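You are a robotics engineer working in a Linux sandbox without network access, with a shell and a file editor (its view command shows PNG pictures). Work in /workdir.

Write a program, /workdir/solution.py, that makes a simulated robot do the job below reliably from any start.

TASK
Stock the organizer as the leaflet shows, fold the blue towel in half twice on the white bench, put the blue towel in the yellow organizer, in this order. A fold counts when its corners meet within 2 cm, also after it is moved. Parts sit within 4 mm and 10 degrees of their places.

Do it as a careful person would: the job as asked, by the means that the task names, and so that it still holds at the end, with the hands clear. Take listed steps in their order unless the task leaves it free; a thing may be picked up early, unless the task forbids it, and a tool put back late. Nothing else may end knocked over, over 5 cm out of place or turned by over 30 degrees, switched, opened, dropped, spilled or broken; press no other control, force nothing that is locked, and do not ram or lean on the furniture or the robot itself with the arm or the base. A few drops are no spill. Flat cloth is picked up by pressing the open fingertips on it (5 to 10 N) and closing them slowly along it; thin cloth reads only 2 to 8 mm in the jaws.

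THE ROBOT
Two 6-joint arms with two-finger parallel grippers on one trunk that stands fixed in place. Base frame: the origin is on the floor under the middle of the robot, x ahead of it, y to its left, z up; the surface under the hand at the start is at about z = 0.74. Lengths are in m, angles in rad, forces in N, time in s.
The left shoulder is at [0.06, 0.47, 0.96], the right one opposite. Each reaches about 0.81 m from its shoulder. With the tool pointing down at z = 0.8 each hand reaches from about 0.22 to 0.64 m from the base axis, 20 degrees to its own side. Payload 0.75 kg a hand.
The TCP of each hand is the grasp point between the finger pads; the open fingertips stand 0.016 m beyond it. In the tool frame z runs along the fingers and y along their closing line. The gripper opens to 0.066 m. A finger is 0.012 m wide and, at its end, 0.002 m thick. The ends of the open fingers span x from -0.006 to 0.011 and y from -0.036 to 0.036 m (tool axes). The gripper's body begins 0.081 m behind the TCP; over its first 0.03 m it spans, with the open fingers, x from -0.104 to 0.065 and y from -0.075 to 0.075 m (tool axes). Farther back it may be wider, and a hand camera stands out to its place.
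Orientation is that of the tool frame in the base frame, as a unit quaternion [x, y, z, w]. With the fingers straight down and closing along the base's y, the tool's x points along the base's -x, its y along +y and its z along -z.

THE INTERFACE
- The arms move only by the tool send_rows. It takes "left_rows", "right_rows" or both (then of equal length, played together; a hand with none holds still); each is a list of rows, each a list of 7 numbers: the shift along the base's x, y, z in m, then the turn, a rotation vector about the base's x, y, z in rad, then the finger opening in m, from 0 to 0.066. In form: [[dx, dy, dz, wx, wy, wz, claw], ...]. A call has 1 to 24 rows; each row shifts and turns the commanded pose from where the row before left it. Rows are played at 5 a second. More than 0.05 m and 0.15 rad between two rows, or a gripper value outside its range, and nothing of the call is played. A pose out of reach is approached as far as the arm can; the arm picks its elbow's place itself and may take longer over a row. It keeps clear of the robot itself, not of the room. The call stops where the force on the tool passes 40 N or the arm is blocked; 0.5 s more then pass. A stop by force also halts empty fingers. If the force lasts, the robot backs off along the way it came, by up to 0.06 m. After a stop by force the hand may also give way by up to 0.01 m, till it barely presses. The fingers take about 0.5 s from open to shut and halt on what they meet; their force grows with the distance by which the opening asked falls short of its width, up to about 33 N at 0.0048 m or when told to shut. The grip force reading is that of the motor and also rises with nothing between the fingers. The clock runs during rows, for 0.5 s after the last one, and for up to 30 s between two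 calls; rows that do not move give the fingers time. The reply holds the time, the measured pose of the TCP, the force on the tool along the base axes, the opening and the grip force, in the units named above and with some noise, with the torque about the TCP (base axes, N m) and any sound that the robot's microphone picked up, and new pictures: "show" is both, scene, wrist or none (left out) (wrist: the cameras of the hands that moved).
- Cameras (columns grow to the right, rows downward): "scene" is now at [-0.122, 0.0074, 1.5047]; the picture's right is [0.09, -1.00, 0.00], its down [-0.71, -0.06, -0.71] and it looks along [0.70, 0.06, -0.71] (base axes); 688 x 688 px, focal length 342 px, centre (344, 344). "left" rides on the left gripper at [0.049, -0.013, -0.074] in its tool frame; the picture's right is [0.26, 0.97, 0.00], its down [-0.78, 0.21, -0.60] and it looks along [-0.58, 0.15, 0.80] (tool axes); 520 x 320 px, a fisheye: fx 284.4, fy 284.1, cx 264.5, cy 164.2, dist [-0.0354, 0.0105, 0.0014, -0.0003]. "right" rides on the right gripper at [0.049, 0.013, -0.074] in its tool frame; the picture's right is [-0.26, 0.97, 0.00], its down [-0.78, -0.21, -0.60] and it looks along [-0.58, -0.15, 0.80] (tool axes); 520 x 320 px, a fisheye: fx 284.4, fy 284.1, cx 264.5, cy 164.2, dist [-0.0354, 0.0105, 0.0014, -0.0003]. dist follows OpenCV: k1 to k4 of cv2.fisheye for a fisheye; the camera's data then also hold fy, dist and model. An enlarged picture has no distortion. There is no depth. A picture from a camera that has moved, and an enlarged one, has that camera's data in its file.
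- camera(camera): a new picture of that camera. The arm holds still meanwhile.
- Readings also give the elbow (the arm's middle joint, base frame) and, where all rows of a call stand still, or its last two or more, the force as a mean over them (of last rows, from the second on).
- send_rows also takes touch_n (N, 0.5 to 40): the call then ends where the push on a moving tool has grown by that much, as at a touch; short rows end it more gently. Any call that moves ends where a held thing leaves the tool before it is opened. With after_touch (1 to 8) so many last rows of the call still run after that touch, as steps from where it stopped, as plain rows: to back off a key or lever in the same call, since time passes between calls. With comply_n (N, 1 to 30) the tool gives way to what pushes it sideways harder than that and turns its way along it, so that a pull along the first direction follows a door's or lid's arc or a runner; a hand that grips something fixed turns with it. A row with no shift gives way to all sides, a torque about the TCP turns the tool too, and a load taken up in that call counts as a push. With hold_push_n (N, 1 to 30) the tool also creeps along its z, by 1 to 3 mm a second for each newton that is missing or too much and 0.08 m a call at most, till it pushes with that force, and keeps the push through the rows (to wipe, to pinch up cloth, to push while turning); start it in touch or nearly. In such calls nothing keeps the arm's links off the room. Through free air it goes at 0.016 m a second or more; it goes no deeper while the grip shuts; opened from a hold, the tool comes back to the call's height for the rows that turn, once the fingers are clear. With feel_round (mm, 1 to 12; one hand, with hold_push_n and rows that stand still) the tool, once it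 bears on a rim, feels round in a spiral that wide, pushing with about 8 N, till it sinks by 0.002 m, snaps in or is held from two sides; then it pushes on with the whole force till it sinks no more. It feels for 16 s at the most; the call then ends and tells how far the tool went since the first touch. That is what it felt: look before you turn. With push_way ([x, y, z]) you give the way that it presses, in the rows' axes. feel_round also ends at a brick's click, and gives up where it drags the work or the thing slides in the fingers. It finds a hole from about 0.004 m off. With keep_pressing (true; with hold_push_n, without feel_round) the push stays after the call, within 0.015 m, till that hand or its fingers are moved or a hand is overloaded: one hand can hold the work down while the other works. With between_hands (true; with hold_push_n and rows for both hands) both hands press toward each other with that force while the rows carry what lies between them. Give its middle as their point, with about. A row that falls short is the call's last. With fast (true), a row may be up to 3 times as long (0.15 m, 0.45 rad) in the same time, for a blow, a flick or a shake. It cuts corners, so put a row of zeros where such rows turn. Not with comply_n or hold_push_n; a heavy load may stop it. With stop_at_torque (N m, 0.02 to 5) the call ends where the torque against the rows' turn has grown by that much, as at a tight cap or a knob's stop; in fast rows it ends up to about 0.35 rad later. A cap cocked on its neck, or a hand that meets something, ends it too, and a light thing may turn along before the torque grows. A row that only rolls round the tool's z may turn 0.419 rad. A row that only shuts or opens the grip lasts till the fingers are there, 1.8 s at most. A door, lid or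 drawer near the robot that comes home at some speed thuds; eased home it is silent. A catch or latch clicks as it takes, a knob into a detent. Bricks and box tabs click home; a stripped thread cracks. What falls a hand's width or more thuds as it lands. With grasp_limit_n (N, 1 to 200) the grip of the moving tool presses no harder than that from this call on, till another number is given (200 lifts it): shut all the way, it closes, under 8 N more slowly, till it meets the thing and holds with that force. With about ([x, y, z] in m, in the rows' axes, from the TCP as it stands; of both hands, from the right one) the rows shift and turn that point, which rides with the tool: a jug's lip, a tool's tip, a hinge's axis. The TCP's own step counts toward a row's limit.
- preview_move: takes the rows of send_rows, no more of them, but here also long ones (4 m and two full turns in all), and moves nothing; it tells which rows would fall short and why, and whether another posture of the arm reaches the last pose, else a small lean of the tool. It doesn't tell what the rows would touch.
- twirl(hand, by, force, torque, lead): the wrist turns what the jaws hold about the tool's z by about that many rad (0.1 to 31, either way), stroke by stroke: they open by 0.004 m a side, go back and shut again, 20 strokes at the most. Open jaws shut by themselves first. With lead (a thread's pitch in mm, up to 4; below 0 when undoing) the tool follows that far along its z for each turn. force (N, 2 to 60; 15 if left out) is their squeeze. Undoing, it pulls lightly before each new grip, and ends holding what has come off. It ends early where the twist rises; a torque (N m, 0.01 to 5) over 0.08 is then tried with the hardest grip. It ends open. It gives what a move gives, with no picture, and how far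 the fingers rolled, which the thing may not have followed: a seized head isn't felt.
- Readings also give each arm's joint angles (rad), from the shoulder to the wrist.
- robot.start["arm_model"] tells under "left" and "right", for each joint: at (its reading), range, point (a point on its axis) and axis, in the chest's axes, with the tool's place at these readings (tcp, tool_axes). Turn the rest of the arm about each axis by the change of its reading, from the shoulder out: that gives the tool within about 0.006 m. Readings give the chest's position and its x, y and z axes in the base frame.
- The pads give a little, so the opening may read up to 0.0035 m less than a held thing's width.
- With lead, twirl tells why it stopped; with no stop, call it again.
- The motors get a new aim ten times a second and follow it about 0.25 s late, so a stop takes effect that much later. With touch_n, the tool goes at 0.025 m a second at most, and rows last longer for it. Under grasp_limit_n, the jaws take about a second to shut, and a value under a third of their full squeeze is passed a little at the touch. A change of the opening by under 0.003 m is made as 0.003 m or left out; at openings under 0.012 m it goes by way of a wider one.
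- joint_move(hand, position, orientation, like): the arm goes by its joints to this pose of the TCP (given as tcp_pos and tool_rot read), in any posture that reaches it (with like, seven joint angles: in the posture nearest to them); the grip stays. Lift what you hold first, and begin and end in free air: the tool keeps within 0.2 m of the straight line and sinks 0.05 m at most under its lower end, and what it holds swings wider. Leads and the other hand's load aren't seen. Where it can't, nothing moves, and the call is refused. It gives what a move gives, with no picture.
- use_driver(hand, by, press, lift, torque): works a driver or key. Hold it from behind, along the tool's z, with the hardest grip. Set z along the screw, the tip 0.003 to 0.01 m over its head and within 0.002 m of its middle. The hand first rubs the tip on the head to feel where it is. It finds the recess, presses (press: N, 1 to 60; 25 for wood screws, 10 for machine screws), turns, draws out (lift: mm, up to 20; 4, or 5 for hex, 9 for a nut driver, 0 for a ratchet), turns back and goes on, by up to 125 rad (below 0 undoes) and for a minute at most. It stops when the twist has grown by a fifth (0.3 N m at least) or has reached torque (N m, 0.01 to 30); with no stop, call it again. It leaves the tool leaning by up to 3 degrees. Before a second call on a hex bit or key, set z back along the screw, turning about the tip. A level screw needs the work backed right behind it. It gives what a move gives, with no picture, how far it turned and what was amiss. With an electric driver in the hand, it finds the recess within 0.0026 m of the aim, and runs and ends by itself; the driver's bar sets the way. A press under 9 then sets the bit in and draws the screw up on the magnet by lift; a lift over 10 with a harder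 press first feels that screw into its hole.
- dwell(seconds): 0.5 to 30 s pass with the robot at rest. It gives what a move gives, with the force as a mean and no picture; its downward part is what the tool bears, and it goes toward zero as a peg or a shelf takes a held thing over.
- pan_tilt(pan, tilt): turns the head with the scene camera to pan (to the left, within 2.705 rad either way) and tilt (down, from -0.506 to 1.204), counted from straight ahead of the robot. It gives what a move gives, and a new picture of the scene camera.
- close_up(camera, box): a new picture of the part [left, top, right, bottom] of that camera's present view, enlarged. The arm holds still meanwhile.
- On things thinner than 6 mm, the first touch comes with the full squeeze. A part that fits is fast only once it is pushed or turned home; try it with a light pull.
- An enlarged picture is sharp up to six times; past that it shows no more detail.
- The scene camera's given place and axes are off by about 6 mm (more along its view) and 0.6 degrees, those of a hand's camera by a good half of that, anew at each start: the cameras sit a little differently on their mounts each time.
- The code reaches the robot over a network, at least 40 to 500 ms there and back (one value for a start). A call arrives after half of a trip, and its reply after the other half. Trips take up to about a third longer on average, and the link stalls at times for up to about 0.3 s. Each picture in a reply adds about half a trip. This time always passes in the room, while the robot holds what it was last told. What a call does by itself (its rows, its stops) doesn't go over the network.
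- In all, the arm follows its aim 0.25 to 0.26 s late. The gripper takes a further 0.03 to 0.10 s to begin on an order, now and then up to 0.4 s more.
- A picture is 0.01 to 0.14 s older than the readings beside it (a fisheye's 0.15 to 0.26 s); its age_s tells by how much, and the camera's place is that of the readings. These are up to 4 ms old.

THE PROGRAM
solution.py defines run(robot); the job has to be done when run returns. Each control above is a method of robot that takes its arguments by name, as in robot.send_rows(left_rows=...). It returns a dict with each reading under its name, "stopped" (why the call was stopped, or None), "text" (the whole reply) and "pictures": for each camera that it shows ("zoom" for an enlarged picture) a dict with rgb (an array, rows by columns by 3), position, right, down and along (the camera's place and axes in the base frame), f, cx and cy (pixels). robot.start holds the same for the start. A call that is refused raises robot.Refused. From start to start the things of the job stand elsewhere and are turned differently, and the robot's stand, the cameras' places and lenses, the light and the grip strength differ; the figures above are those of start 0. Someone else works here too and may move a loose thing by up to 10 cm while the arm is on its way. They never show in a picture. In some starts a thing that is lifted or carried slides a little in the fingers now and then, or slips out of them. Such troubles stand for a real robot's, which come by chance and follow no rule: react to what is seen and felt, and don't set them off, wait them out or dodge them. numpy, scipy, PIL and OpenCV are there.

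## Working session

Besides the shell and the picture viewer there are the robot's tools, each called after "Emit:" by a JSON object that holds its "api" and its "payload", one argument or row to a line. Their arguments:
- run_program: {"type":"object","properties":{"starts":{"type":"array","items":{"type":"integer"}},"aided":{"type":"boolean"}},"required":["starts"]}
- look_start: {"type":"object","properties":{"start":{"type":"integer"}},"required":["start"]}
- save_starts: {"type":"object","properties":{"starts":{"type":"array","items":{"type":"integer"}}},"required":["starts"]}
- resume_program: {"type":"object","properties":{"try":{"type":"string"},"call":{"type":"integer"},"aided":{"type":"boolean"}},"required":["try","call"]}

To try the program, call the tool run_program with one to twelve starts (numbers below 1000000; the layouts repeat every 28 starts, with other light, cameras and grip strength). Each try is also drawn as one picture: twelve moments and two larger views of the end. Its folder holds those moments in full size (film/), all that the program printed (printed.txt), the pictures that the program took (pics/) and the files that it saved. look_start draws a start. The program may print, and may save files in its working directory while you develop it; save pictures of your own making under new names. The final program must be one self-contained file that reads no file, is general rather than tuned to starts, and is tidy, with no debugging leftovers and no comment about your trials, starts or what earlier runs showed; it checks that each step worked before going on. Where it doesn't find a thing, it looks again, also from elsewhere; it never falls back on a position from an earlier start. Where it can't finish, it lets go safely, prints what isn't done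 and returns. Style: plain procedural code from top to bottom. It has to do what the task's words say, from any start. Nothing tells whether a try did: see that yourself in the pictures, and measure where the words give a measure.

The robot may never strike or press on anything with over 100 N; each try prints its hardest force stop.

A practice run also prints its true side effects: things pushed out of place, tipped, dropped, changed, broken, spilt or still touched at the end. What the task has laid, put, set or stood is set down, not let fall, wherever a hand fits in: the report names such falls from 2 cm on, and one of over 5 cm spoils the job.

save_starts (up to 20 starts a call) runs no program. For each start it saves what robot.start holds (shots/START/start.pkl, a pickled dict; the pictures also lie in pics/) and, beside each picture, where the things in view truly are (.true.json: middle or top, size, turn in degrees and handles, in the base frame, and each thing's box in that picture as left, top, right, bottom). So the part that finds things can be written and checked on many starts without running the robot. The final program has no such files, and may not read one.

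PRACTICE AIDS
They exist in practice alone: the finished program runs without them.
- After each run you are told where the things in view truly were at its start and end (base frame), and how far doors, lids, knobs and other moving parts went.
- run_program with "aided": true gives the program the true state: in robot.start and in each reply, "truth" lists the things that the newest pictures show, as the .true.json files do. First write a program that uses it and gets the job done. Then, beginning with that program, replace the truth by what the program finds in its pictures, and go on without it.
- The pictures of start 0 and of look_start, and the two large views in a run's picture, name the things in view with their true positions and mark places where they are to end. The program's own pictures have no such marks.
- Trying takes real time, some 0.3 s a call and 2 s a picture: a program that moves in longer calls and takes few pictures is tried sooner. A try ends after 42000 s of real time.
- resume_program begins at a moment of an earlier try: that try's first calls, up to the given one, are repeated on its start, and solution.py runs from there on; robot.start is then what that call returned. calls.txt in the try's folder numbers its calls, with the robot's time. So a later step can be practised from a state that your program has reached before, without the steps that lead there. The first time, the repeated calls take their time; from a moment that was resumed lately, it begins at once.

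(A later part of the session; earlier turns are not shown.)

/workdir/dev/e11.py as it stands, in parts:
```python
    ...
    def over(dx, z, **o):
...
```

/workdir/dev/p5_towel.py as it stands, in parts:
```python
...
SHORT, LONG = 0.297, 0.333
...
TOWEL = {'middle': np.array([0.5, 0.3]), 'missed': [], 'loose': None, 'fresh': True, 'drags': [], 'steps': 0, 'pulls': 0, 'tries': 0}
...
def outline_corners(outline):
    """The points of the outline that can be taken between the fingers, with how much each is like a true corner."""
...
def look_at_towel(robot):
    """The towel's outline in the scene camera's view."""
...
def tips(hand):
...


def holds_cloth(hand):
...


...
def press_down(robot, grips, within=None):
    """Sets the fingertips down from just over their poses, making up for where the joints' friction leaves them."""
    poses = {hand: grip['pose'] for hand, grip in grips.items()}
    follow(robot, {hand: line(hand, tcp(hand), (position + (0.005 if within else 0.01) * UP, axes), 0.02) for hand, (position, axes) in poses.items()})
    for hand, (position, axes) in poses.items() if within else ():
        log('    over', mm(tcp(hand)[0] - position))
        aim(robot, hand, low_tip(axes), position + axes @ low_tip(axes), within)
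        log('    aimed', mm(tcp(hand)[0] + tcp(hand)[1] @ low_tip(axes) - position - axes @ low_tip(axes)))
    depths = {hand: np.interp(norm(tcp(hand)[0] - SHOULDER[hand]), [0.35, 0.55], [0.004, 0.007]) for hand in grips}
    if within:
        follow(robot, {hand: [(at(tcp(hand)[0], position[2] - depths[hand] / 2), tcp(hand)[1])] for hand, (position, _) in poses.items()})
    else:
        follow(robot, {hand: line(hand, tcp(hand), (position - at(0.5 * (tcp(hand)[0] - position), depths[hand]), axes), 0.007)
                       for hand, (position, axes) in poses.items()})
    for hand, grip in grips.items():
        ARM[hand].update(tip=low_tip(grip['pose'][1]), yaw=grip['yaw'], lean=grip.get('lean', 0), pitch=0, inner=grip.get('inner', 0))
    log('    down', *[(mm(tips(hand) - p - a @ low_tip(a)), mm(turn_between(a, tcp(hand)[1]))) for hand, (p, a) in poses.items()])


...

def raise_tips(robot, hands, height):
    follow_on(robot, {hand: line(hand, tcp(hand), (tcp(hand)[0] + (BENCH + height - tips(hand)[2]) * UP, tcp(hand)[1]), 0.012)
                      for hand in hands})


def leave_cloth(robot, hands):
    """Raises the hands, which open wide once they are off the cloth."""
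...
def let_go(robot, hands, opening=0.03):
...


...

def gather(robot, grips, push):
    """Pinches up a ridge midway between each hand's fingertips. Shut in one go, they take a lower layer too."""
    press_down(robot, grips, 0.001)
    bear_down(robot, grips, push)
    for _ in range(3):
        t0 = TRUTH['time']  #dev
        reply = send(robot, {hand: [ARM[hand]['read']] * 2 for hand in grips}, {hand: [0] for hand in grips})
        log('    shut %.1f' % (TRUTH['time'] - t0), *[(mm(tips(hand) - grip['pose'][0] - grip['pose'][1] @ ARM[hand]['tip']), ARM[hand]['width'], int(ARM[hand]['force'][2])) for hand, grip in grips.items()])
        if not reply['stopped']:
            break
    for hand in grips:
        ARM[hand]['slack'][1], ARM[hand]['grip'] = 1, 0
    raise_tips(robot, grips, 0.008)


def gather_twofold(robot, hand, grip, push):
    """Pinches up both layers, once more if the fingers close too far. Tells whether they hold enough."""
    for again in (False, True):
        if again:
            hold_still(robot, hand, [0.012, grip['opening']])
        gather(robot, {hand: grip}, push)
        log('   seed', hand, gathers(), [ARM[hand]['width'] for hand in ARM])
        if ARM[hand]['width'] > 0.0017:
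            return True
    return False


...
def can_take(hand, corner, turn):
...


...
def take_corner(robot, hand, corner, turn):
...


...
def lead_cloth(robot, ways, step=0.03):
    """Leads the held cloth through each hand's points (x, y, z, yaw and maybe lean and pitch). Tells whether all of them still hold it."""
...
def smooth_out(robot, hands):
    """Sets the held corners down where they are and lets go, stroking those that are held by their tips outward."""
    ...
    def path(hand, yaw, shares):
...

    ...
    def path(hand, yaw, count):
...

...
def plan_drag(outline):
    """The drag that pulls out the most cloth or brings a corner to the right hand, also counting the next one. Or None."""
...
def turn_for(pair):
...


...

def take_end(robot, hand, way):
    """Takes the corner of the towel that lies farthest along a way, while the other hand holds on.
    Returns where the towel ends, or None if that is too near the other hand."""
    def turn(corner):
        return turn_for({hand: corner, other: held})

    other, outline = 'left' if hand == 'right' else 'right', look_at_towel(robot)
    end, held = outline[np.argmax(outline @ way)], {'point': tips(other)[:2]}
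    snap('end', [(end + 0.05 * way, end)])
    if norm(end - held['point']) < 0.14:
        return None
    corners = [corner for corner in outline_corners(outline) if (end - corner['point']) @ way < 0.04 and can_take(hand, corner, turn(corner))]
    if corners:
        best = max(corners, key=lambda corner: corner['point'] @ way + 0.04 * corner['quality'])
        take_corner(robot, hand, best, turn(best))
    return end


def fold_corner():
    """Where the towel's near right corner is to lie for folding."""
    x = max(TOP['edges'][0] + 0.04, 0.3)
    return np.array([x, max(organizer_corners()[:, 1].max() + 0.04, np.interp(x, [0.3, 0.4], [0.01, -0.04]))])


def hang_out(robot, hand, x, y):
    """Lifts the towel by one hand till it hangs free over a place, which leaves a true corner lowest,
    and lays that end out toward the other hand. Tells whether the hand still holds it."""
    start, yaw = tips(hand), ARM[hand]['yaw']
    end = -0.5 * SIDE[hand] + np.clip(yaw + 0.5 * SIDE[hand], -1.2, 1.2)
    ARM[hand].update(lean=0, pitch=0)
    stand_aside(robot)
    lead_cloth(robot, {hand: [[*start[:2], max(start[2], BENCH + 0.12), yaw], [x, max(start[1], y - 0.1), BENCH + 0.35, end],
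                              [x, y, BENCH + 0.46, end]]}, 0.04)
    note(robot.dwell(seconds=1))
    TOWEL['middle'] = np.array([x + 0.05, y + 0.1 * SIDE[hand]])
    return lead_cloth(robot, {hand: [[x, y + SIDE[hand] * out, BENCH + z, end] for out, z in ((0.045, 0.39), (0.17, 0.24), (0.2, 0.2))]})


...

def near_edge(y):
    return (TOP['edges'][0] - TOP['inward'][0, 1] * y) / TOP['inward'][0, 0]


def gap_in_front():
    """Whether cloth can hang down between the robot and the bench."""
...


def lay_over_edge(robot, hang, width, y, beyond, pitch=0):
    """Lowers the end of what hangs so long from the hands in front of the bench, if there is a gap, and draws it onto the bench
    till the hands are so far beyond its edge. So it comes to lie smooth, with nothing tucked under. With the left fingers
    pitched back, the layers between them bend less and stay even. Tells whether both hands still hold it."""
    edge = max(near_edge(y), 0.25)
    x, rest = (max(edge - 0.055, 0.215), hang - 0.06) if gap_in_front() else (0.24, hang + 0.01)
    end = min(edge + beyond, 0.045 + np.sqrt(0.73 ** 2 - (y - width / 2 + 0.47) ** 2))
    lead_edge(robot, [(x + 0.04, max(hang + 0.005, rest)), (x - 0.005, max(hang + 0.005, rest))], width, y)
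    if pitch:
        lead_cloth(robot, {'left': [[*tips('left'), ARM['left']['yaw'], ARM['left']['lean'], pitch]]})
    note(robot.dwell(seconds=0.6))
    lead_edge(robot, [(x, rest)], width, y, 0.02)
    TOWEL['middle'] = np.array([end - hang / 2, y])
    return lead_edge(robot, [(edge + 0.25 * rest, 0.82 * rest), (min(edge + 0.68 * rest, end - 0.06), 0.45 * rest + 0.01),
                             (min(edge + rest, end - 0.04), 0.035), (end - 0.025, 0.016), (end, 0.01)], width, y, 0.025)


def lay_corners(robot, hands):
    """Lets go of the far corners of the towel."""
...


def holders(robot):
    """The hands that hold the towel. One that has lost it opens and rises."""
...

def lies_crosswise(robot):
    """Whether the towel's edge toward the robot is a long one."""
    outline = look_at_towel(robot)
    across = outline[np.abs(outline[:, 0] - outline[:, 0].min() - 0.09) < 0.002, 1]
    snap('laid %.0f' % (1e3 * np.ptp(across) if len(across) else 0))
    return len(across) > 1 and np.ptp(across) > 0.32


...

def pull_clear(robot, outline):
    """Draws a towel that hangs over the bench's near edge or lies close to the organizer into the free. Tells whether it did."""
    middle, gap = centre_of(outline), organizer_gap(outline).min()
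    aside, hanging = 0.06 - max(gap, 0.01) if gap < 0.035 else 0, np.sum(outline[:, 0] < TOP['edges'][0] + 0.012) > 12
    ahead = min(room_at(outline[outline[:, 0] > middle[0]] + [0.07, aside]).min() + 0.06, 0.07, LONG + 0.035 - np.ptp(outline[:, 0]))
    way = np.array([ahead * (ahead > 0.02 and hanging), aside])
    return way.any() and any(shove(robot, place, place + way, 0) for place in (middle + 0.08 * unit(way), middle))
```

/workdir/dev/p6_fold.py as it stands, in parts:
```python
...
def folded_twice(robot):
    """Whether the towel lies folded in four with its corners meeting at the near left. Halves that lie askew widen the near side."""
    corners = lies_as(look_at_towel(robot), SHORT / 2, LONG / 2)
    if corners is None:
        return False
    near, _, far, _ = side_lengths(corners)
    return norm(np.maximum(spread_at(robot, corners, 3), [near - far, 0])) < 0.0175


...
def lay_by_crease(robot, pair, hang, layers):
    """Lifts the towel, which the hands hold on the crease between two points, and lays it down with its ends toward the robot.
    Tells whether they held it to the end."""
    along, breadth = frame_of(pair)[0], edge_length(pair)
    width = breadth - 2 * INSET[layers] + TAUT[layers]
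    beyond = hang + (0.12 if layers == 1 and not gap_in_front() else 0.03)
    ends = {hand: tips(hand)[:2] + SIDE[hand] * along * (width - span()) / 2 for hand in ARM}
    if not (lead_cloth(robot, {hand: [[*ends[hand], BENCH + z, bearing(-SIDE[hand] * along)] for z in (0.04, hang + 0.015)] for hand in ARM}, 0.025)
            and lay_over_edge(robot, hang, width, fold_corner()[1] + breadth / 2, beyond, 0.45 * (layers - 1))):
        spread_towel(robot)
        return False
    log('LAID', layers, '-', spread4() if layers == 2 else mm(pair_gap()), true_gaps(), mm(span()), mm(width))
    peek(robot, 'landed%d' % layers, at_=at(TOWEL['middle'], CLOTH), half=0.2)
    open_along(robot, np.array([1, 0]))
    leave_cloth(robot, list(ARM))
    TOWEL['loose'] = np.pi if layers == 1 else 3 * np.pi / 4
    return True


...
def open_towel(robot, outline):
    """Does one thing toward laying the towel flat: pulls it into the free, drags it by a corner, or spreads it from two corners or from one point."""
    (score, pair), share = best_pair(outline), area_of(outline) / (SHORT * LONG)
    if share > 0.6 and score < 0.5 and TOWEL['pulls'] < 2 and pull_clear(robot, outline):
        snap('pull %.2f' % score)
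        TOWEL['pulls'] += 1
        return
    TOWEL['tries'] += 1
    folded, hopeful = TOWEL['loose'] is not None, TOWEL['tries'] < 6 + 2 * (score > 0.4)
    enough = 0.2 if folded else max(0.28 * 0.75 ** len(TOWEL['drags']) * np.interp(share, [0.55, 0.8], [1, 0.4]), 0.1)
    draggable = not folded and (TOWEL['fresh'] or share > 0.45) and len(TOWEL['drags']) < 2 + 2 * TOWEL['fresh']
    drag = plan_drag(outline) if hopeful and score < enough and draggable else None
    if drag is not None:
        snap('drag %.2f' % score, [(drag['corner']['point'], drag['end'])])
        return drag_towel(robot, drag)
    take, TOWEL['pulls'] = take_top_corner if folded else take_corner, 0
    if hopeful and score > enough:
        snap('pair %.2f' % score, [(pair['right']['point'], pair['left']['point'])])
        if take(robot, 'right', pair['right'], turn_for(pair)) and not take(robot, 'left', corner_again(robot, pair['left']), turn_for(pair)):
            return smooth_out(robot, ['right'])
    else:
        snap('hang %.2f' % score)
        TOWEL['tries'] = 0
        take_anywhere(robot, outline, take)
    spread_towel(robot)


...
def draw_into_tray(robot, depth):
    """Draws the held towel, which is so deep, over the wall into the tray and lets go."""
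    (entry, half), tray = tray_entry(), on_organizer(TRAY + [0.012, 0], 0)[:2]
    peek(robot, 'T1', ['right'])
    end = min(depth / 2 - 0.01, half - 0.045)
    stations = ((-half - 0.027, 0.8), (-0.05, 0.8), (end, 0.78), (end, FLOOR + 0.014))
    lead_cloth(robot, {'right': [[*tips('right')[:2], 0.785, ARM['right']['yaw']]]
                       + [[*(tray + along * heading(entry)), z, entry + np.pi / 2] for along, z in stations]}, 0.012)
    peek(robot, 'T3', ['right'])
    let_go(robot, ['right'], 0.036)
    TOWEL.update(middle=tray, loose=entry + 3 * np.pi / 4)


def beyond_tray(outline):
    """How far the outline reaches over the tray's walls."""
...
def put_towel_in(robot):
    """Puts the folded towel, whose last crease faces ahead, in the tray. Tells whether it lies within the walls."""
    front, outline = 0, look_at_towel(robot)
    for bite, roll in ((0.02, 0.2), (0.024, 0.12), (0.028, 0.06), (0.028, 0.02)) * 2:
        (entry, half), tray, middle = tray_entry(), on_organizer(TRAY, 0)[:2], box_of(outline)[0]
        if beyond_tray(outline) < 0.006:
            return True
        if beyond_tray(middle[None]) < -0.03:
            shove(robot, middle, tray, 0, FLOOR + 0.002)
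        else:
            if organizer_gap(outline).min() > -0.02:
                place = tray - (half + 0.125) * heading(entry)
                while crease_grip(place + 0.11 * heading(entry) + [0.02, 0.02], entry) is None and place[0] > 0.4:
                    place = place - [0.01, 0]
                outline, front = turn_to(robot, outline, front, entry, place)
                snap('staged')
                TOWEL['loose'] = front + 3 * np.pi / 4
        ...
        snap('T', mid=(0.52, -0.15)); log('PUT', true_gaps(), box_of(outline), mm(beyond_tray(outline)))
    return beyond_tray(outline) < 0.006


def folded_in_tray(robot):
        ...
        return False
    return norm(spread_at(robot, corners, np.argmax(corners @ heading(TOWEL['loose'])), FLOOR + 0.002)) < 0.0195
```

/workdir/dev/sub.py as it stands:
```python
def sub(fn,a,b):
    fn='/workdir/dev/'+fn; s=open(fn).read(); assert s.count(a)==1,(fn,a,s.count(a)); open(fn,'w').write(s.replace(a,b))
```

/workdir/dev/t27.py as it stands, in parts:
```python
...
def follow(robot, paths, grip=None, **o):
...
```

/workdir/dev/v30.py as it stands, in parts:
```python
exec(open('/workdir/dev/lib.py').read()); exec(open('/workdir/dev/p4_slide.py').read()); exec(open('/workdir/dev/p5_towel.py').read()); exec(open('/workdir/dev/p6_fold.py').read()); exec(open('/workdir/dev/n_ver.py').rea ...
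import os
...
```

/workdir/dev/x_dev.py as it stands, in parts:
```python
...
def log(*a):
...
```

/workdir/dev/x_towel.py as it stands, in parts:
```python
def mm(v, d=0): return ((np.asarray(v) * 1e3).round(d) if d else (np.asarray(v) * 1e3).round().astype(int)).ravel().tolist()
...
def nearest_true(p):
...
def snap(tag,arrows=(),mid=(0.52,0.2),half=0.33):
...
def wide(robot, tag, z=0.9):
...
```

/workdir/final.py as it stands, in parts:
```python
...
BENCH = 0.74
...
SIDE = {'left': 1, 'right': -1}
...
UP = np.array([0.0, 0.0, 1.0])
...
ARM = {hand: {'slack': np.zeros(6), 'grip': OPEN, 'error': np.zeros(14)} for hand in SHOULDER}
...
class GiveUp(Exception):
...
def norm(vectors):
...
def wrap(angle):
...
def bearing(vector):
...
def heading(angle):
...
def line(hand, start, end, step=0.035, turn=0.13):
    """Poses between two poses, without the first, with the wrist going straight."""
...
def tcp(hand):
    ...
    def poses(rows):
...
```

View /workdir/view/a.png

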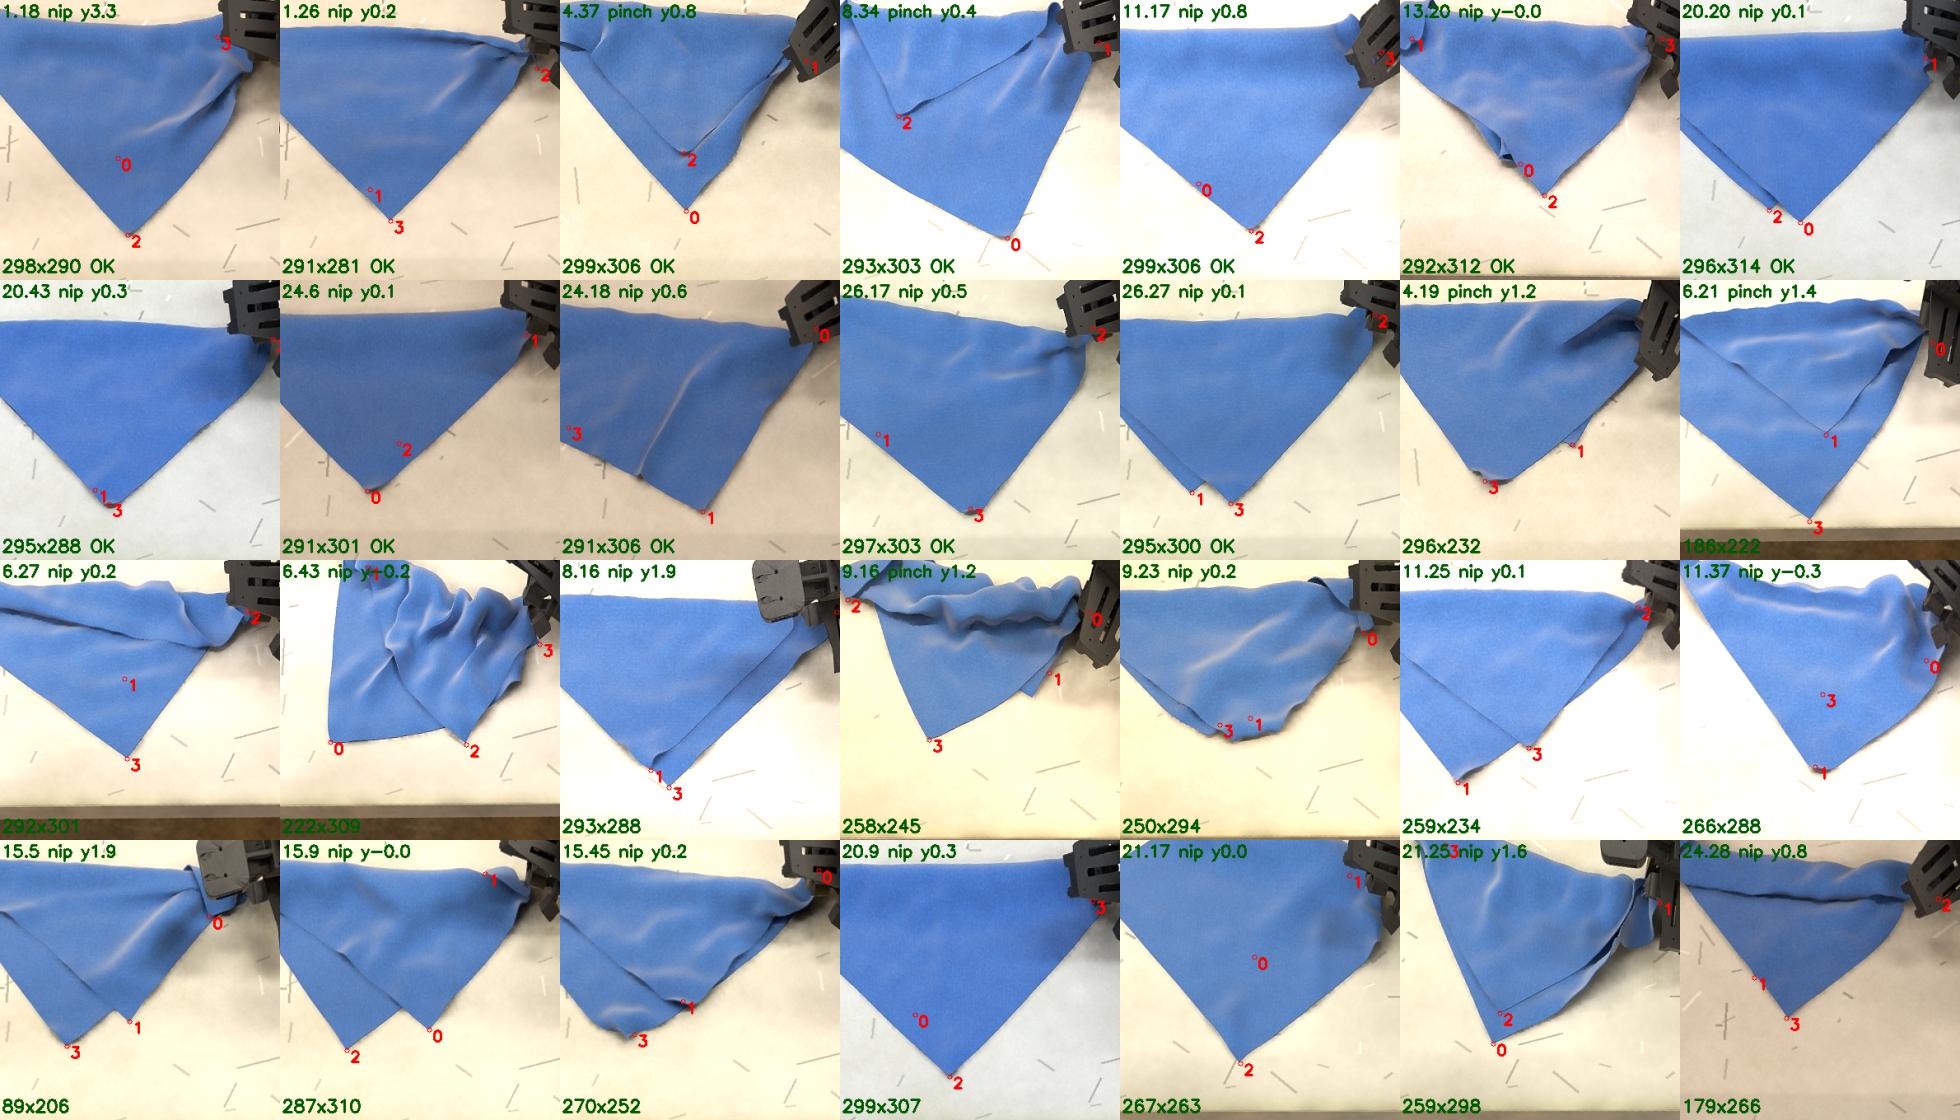

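```bash
cd /workdir/dev; cp p5_towel.py old_p5_122.py; cp p6_fold.py old_p6_122.py; cat > /tmp/ed.py <<'E'
from sub import sub
import re
P='p5_towel.py'
sub(P,'''    follow(robot, {hand: line(hand, tcp(hand), (position + (0.005 if within else 0.01) * UP, axes), 0.02) for hand, (position, axes) in poses.items()})
''','''    follow(robot, {hand: line(hand, tcp(hand), (position + (0.005 if within else 0.01) * UP, axes), 0.02)
                   for hand, (position, axes) in poses.items()}, grasp_limit_n=200)
''')
sub(P,'''def raise_tips(robot, hands, height):''','''def raise_tips(robot, hands, height, **options):''')
sub(P,'''                      for hand in hands})


def leave_cloth''','''                      for hand in hands}, **options)


def leave_cloth''')
sub(P,'''def gather(robot, grips, push):
    """Pinches up a ridge midway between each hand's fingertips. Shut in one go, they take a lower layer too."""''','''def gather(robot, grips, push, squeeze=200):
    """Pinches up a ridge midway between each hand's fingertips. Shut in one go, they take a lower layer too."""''')
sub(P,'''    raise_tips(robot, grips, 0.008)
''','''    raise_tips(robot, grips, 0.008, grasp_limit_n=squeeze)
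''')
sub(P,'''        gather(robot, {hand: grip}, push)
''','''        gather(robot, {hand: grip}, push, 14)
''')
s=open(P).read()
a=s.index('def take_end('); b=s.index('def fold_corner(')
s=s[:a]+'''def other_hand(hand):
    return 'left' if hand == 'right' else 'right'


def take_end(robot, hand, way):
    """Takes the corner of the towel that lies farthest along a way, while the other hand holds on.
    Returns where the towel ends, or None if that is too near the other hand."""
    def turn(corner):
        return turn_for({hand: corner, other_hand(hand): held})

    outline, held = look_at_towel(robot), {'point': tips(other_hand(hand))[:2]}
    end = outline[np.argmax(outline @ way - (norm(outline - held['point']) < 0.14))]
    snap('end', [(end + 0.05 * way, end)])
    if (end - held['point']) @ way < 0.03 or norm(end - held['point']) < 0.14:
        return None
    corners = [corner for corner in outline_corners(outline) if (end - corner['point']) @ way < 0.04
               and norm(corner['point'] - held['point']) > 0.14 and can_take(hand, corner, turn(corner))]
    if corners:
        best = max(corners, key=lambda corner: corner['point'] @ way + 0.04 * corner['quality'])
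        take_corner(robot, hand, best, turn(best))
    return end


'''+s[b:]
a=s.index("    TOWEL['middle'] = np.array([x + 0.05, y + 0.1 * SIDE[hand]])"); b=s.index('def near_edge(')
s=s[:a]+'''    TOWEL['middle'] = np.array([x + 0.05, y + 0.12 * SIDE[hand]])
    stations = ((0.045, 0.39), (0.18, 0.24), (0.34, 0.08) if hand == 'left' else (0.21, 0.2))
    return lead_cloth(robot, {hand: [[x, y + SIDE[hand] * out, BENCH + z, end] for out, z in stations]})


def take_lowest(robot, hand):
    """Takes the corner that hangs lowest from the other hand. Tells whether it did."""
    place, shift = fold_corner() + [0.06, 0.08 + 0.04 * SIDE[hand]], np.zeros(2)
    for _ in range(3):
        held = hang_out(robot, other_hand(hand), *(place + shift))
        end = take_end(robot, hand, heading(SIDE[hand] * np.pi / 2)) if held else None
        if end is None or holds_cloth(hand) or norm(end - place - shift) > 0.22:
            break
        shift = np.clip(shift + place - end, -0.09, 0.04)
    return holds_cloth(hand)


def span():
    return norm(tips('left') - tips('right'))


def lead_edge(robot, stations, width, y, step=0.03, twists=None):
    """Carries the edge held by both hands through stations (x, z over the bench), square to the robot, so wide and about y.
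    On the way, a hand named in twists turns by so much more and comes to lean so much."""
    edge = tips('left') - tips('right')
    start = np.r_[(tips('left') + tips('right')) / 2, norm(edge[:2]), wrap(bearing(edge) - np.pi / 2)]
    goals = np.array([[x, y, BENCH + z, width, 0] for x, z in stations])
    states, ways = np.vstack([np.linspace(start, goals[0], 7), goals[1:]]), {}
    gone = np.cumsum(norm(np.diff(states[:, :3], axis=0)) + 1e-6)
    for hand, arm in ARM.items():
        twist, lean = (twists or {}).get(hand, (0, arm['lean']))
        ways[hand] = [[*(state[:2] + SIDE[hand] * state[3] / 2 * heading(state[4] + np.pi / 2)), state[2],
                       arm['yaw'] + state[4] - start[4] + share * twist, arm['lean'] + share * (lean - arm['lean'])]
                      for state, share in zip(states[1:], gone / gone[-1])]
    return lead_cloth(robot, ways, step)


def hanging_twists(hands):
    """For those of the hands that hold a corner by its tip: the twist and lean that set it as it would hang by itself.
    So the edge between the hands doesn't flop over."""
    edge, twists = bearing(tips('left') - tips('right')), {}
    for hand in hands:
        inward = SIDE[hand] * np.cos(ARM[hand]['yaw'] - edge) < 0
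        if ARM[hand]['inner'] and (inward or hand == 'left'):
            twists[hand] = wrap(2 * (edge - ARM[hand]['yaw'])) / 2, 0.6 if inward else -0.6
    return twists


def hang_taut(robot, widest, twists):
    """Lifts the towel by both hands and parts them till it holds them back. Tells whether they still hold it."""
    def part(step):
        before = span()
        lead_cloth(robot, {'left': [[*(tips('left') + [0, step, 0]), ARM['left']['yaw']]]}, 0.008)
        log('     part', mm(span()), mm(span() - before))
        return span() - before

    (near, right), width, gains = fold_corner(), np.clip(span() - 0.01, 0.2, 0.29), [0.015]
    level = max(BENCH + 0.08, *(tips(hand)[2] for hand in ARM))
    if (lead_cloth(robot, {hand: [[*tips(hand)[:2], level, ARM[hand]['yaw']]] for hand in ARM})
            and lead_edge(robot, [(near, 0.33)], width, right + 0.012 + width / 2, 0.04, twists)):
        while span() < widest and np.mean(gains[-2:]) > 0.0122:
            gains.append(part(0.015))
        part(-0.006)
    log('   taut', mm(span()), [ARM[hand]['width'] for hand in ARM], *[nearest_true(tips(hand)) for hand in ARM])
    log('   twists', ''.join(h[0] + '-+'[t[1] > 0] for h, t in twists.items()) or '.', [round(float(ARM[h]['yaw']), 1) for h in ARM])
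    wide(robot, 'taut')
    return all(map(holds_cloth, ARM))


'''+s[b:]
a=s.index("def lies_crosswise("); b=s.index('def pull_clear(')
s=s[:a]+'''def laid_size(robot):
    """How broad the towel lies near its free end, and how long between the hands."""
    outline = look_at_towel(robot)
    across = outline[np.abs(outline[:, 0] - outline[:, 0].min() - 0.09) < 0.002, 1]
    along = outline[np.abs(outline[:, 1] - (tips('left') + tips('right'))[1] / 2) < 0.03, 0]
    snap('laid %.0f' % (1e3 * np.ptp(across) if len(across) else 0))
    return [np.ptp(points) if len(points) else 0 for points in (across, along)]


def lay_by_edge(robot, newly):
    """Lays the towel out by the edge between the hands, of which those named have newly taken hold. Returns its size as it lies."""
    twists = hanging_twists(newly)
    if hang_taut(robot, 0.312, twists):
        lying = {hand: (0.7 * SIDE[hand], 0) for hand in twists}
        if lay_over_edge(robot, LONG - 0.01, span(), fold_corner()[1] + 0.012 + span() / 2, LONG + 0.012, twists=lying):
            return laid_size(robot)
    return 0, 0


def lay_by_diagonal(robot):
    """Lays the towel out as a triangle, if the hands hold opposite corners. Tells whether it did."""
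    return (hang_taut(robot, 0.38, {}) and span() > 0.328
            and lay_over_edge(robot, 0.25, span(), fold_corner()[1] + 0.012 + span() / 2, 0.29))


def take_next_corner(robot):
    """Changes the left hand over to the corner that comes nearest on the right."""
    lay_corners(robot, ['left'])
    take_end(robot, 'left', heading(-2.5))


def spread_towel(robot):
    """Goes from any hold on the towel to the two corners of a short edge, and lays it out with them far from the robot.
    Held by one point, its lowest corner is the opposite one. Laid out by these two or by a long edge, the corner
    that comes nearest on the right shares a short edge with that in the right hand."""
    newly, opposite, turned = list(ARM), False, False
    for _ in range(10):
        hands = holders(robot)
        if not hands:
            return
        TOWEL.update(loose=None, missed=[], drags=[], fresh=False)
        if len(hands) == 1:
            newly, opposite = [other_hand(hands[0])], True
            if not take_lowest(robot, newly[0]):
                break
        elif opposite:
            if lay_by_diagonal(robot):
                take_next_corner(robot)
            elif len(holders(robot)) == 2:
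                let_go(robot, [other_hand(newly[0])], 0.05)
            newly, opposite = ['left'], False
        else:
            breadth, length = lay_by_edge(robot, newly)
            if min(breadth, length) > 0.228:
                if turned or (length < 0.255 if breadth > 0.318 else min(breadth, length) > 0.28):
                    return lay_corners(robot, list(ARM))
                take_next_corner(robot)
                newly, turned = ['left'], True
            elif len(newly) == 2 and span() > 0.3:
                opposite = True
            elif len(holders(robot)) == 2:
                lay_corners(robot, ['right'])
    hands = holders(robot)
    if hands:
        lead_cloth(robot, {hand: [[*(fold_corner() + [0.16, 0.2 + 0.14 * SIDE[hand]]), BENCH + 0.02, ARM[hand]['yaw'], 0]] for hand in hands})
        smooth_out(robot, hands)


'''+s[b:]
open(P,'w').write(s)
sub(P,'def lay_over_edge(robot, hang, width, y, beyond, pitch=0):','def lay_over_edge(robot, hang, width, y, beyond, pitch=0, twists=None):')
sub(P,'''    TOWEL['middle'] = np.array([end - hang / 2, y])
    return lead_edge(robot, [(edge + 0.25 * rest, 0.82 * rest), (min(edge + 0.68 * rest, end - 0.06), 0.45 * rest + 0.01),
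                             (min(edge + rest, end - 0.04), 0.035), (end - 0.025, 0.016), (end, 0.01)], width, y, 0.025)''','''    TOWEL['middle'], run_out = np.array([end - hang / 2, y]), rest if gap_in_front() else max(rest, end - edge - 0.04)
    return lead_edge(robot, [(edge + 0.25 * rest, 0.82 * rest), (min(edge + 0.68 * run_out, end - 0.06), 0.45 * rest + 0.01),
                             (min(edge + run_out, end - 0.04), 0.035), (end - 0.025, 0.016), (end, 0.01)], width, y, 0.025, twists)''')
F='p6_fold.py'
sub(F,"    beyond = hang + (0.12 if layers == 1 and not gap_in_front() else 0.03)","    beyond = hang + (0.03 if gap_in_front() else 0.14)")
sub(F,"[near - far, 0])) < 0.0175","[near - far - 0.005, 0])) < 0.0175")
sub(F,"FLOOR + 0.002)) < 0.0195","FLOOR + 0.002)) < 0.0175")
sub(F,"    end = min(depth / 2 - 0.01, half - 0.045)","    end = min(depth / 2 - 0.02, half - 0.05)")
sub(F,'''        if beyond_tray(outline) < 0.006:
            return True''','''        if beyond_tray(outline) < 0.018:
            return True''')
sub(F,"    return beyond_tray(outline) < 0.006","    return beyond_tray(outline) < 0.018")
sub(F,'''    folded, hopeful = TOWEL['loose'] is not None, TOWEL['tries'] < 6 + 2 * (score > 0.4)
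    enough = 0.2 if folded else max(0.28 * 0.75 ** len(TOWEL['drags']) * np.interp(share, [0.55, 0.8], [1, 0.4]), 0.1)
    draggable = not folded and (TOWEL['fresh'] or share > 0.45) and len(TOWEL['drags']) < 2 + 2 * TOWEL['fresh']
    drag = plan_drag(outline) if hopeful and score < enough and draggable else None
''','''    folded, hopeful = TOWEL['loose'] is not None, TOWEL['tries'] < 7
    enough = 0.2 if folded else max(0.28 * 0.75 ** len(TOWEL['drags']) * np.interp(share, [0.55, 0.8], [1, 0.4]), 0.1)
    drag = plan_drag(outline) if hopeful and score < enough and TOWEL['fresh'] and len(TOWEL['drags']) < 4 else None
''')
E
python3 - <<'E'
import sys; sys.path.insert(0,'/workdir/dev'); exec(open('/tmp/ed.py').read())
E
cd /workdir; cat dev/t27.py; sed -n 1,80p dev/mock.py | cut -c1-200
```

```text
def rect(x0, y0, x1, y1, turn=0):
    P = np.array([(x0, y0), (x1, y0), (x1, y1), (x0, y1)]); P = P.mean(0) + (P - P.mean(0)) @ rot_z(turn)[:2, :2].T
    return np.vstack([np.linspace(a, b, int(norm(a - b) / 0.002), endpoint=False) for a, b in zip(P, np.roll(P, -1, 0))])
def run(robot):
    global look_at_towel, corner_in, shove, wheel, edge_in
    resumed(robot, '066_start0/top00.pkl'); D = pickle.load(open('/workdir/runs/066_start0/top00.pkl', 'rb'))
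    for h in ARM: ARM[h]['camera'] = mounted(hand_view(robot, h), tcp(h))
    E = float(os.environ['E']); TOP['edges'] = TOP['edges'].copy(); TOP['edges'][0] = E; LEAFLET['pose'] = LEAFLET['pose'] + [max(E - 0.255, 0), 0, 0]
    for n in NIPPLES: n.update(state='seated', middle=seat_of(n), axis=UP)
    TOP['towel'] = False; TOP['heights'] = widened(height_map(), 0.012); global pair_gap; pair_gap = lambda: 0; PAR.update(open1=0.05,open2=0.058,push1=13,push2=20)
    b, l = np.roll([SHORT, LONG], int(os.environ['S'])); x, y = fold_corner(); S = {'now': rect(x, y, x + l, y + b)}
    def look_at_towel(robot):
        stand_aside(robot); TOWEL['camera'] = D['cam']; return S['now']
    _shove, _wheel = shove, wheel
    def shove(robot, point, end, turn, level=CLOTH):
        ok = _shove(robot, point, end, turn, level)
        if ok: S['now'] = end + (S['now'] - point) @ rot_z(turn)[:2, :2].T
        return ok
    def wheel(robot, middle, axis, half, place, turn):
        ok = _wheel(robot, middle, axis, half, place, turn); log('WHEEL', ok)
        if ok: S['now'] = place + (S['now'] - middle) @ rot_z(turn)[:2, :2].T
        return ok
    def after(name, now):
        f = globals()[name]
        def g(*a, **k): log('==', name); r = f(*a, **k); S['now'] = now(); return r
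        globals()[name] = g
    _fa = fold_across; global_ = globals()
    def fa(robot, pair, layers):
        length = LONG if layers == 1 else SHORT; log('== fold', layers); r = _fa(robot, pair, layers); m = TOWEL['middle']; w = edge_length(pair)
        S['now'] = rect(m[0] - length / 4, m[1] - w / 2, m[0] + length / 4, m[1] + w / 2); return r
    global_['fold_across'] = fa
    after('draw_into_tray', lambda: rect(0.48, -0.31, 0.65, -0.16))
    corner_in = lambda cam, corner, w=0: corner['point'] + 0.002
    edge_in = lambda *a: -0.003
    _sa = spread_at; global_['spread_at'] = lambda *a: np.minimum(_sa(*a), 0.002)
    keep = look_at_towel(robot)
    def poly(P): P = np.array(P); return np.vstack([np.linspace(a, b, int(norm(a - b) / 0.002), endpoint=False) for a, b in zip(P, np.roll(P, -1, 0))])
    _te = take_end
    def te(robot, hand, way):
        p = tips('left' if hand == 'right' else 'right')[:2]; s = SIDE[hand]; S['diag'] = abs(way[0]) < 0.01
        S['now'] = poly([(p[0], p[1]), (p[0], p[1] + 0.42), (p[0] - 0.22, p[1] + 0.2)] if not S['diag'] else [p + (0, 0.21 * s), p + (-0.07 * s, 0.12 * s), p, p + (0.07 * s, 0.12 * s)])
        r = _te(robot, hand, way); log('== end', hand, r, mm(tips('left') if 'tip' in ARM['left'] else 0), mm(tips('right') if 'tip' in ARM['right'] else 0)); return r
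    global_['take_end'] = te
    _ht = hang_taut
    def ht(robot, widest):
        r = _ht(robot, widest)
        if not S.get('diag'): lead_cloth(robot, {'left': [[*(tips('right') + [0, 0.28, 0]), ARM['left']['yaw']]]})
        return r
    global_['hang_taut'] = ht
    log('== pair'); open_towel(robot, keep); look_at_towel(robot)
    blob = poly([(0.45,0.2),(0.55,0.22),(0.6,0.33),(0.5,0.3),(0.42,0.36)]); S['now'] = blob; TOWEL['fresh'] = True; log('== drag'); open_towel(robot, blob); look_at_towel(robot); TOWEL['tries'] = 9; S['now'] = keep
    log('== hang'); open_towel(robot, keep); look_at_towel(robot); S['now'] = keep
    log('== pull'); S['now'] = rect(x - 0.06, y - 0.03, x + l - 0.06, y + b - 0.03); log(pull_clear(robot, S['now'])); S['now'] = rect(x, y, x + SHORT, y + LONG); log('CROSS', lies_crosswise(robot)); S['now'] = keep; log('CROSS', lies_crosswise(robot))
    log('FOLDED', fold_towel(robot)); log('PUT', put_towel_in(robot)); log('STILL', folded_in_tray(robot)); log('UNDO'); open_towel(robot, S['now'])
_fo = follow
def follow(robot, paths, grip=None, **o):
    if len(paths) == 2:
        n = max(map(len, paths.values())); P = [p + p[-1:] * (n - len(p)) for p in (paths['left'], paths['right'])]; g = list(map(hands_gap, *P))
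        if min(g) < 0.022: log('      PATHGAP', mm(min(g)), mm(paths['left'][-1][0]), mm(paths['right'][-1][0]))
    return _fo(robot, paths, grip, **o)
# mock.py start : dry-runs solution.py with a kinematic robot and stored pictures (catches python errors / row limits)
import sys,os,pickle,json,runpy,copy,glob,numpy as np,cv2
from scipy.spatial.transform import Rotation as Rot
s=int(sys.argv[1]); S=pickle.load(open(f'/workdir/shots/{s}/start.pkl','rb'))
S['truth']=json.load(open(f'/workdir/shots/{s}/pics/000_scene.true.json'))['things']+[{'name':'yellow organizer','top':[0.5,0,0.744],'yaw':-90}]
class Refused(Exception): pass
class Robot:
    Refused=Refused
    def __init__(s):
        s.start=S; s.t=0; s.n=0; s.pics=0
        s.P={h:[np.array(S[h+'_tcp_pos']),Rot.from_quat(S[h+'_tool_rot']),0.066] for h in('left','right')}
    def reply(s,show=()):
        s.n+=1
        if s.n>3000: raise SystemExit('too many calls')
        r={k:v for k,v in S.items() if k!='pictures'}; r.update(time=s.t,stopped=None,text='',pictures={})
        for h,(p,R,g) in s.P.items(): r.update({h+'_tcp_pos':list(p),h+'_tool_rot':list(R.as_quat()),h+'_grip_width':max(g,float(os.environ.get('W',0.002)))})
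        for c in show:
            P=dict(S['pictures'][c]); s.pics+=1
            if c!='scene':
                M=s.P[c][1]*Rot.from_quat(S[c+'_tool_rot']).inv()
                P['position']=s.P[c][0]+M.apply(np.array(P['position'])-S[c+'_tcp_pos'])
                for k in('right','down','along'): P[k]=M.apply(np.array(P[k]))
            r['pictures'][c]=P
        return r
    def send_rows(s,left_rows=None,right_rows=None,show=None,fast=False,**kw):
        bad=set(kw)-{'touch_n','hold_push_n','feel_round','grasp_limit_n','comply_n','push_way','after_touch','about','keep_pressing'}; assert not bad,bad
        json.dumps([left_rows,right_rows,kw]); hs=[]
        for h,rows in(('left',left_rows),('right',right_rows)):
            if rows is None: continue
            assert 1<=len(rows)<=24; hs.append(h); k=3 if fast else 1
            for r in rows:
                assert np.linalg.norm(r[:3])<=0.05*k and np.linalg.norm(r[3:6])<=0.15*k and 0<=r[6]<=0.066,r
                s.P[h]=[s.P[h][0]+r[:3],Rot.from_rotvec(r[3:6])*s.P[h][1],r[6]]
            n=len(rows)
        s.t+=0.2*n+0.8
        return s.reply({None:[],'none':[],'wrist':hs,'scene':['scene'],'both':hs+['scene']}[show])
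    def pan_tilt(s,pan,tilt): return s.reply(['scene'])
    def camera(s,camera): return s.reply([camera])
    def preview_move(s,**k): return {"text":"ok"}
    def dwell(s,seconds): s.t+=seconds; return s.reply()
    def close_up(s,camera,box):
        P=s.reply([camera])['pictures'][camera]; l,t,r,b=box; assert r>l>=0 and b>t>=0,box
        N=688 if camera=='scene' else 520; k=N/max(r-l,b-t)
        P['rgb']=cv2.resize(P['rgb'][t:b,l:r],None,fx=k,fy=k,interpolation=cv2.INTER_CUBIC); P.update(f=P['f']*k,cx=(P['cx']-l)*k,cy=(P['cy']-t)*k); P.pop('dist',None); P.pop('fy',None)
        return {'pictures':{'zoom':P},'stopped':None,'text':'','truth':S['truth']}
d=f'/tmp/mock/999_start{s}'; os.system(f'rm -rf {d}; mkdir -p {d}'); os.chdir(d)
R=Robot(); runpy.run_path('/workdir/solution.py')['run'](R); print('mock ok: calls',R.n,'sim s',round(R.t),'pics',R.pics)
```

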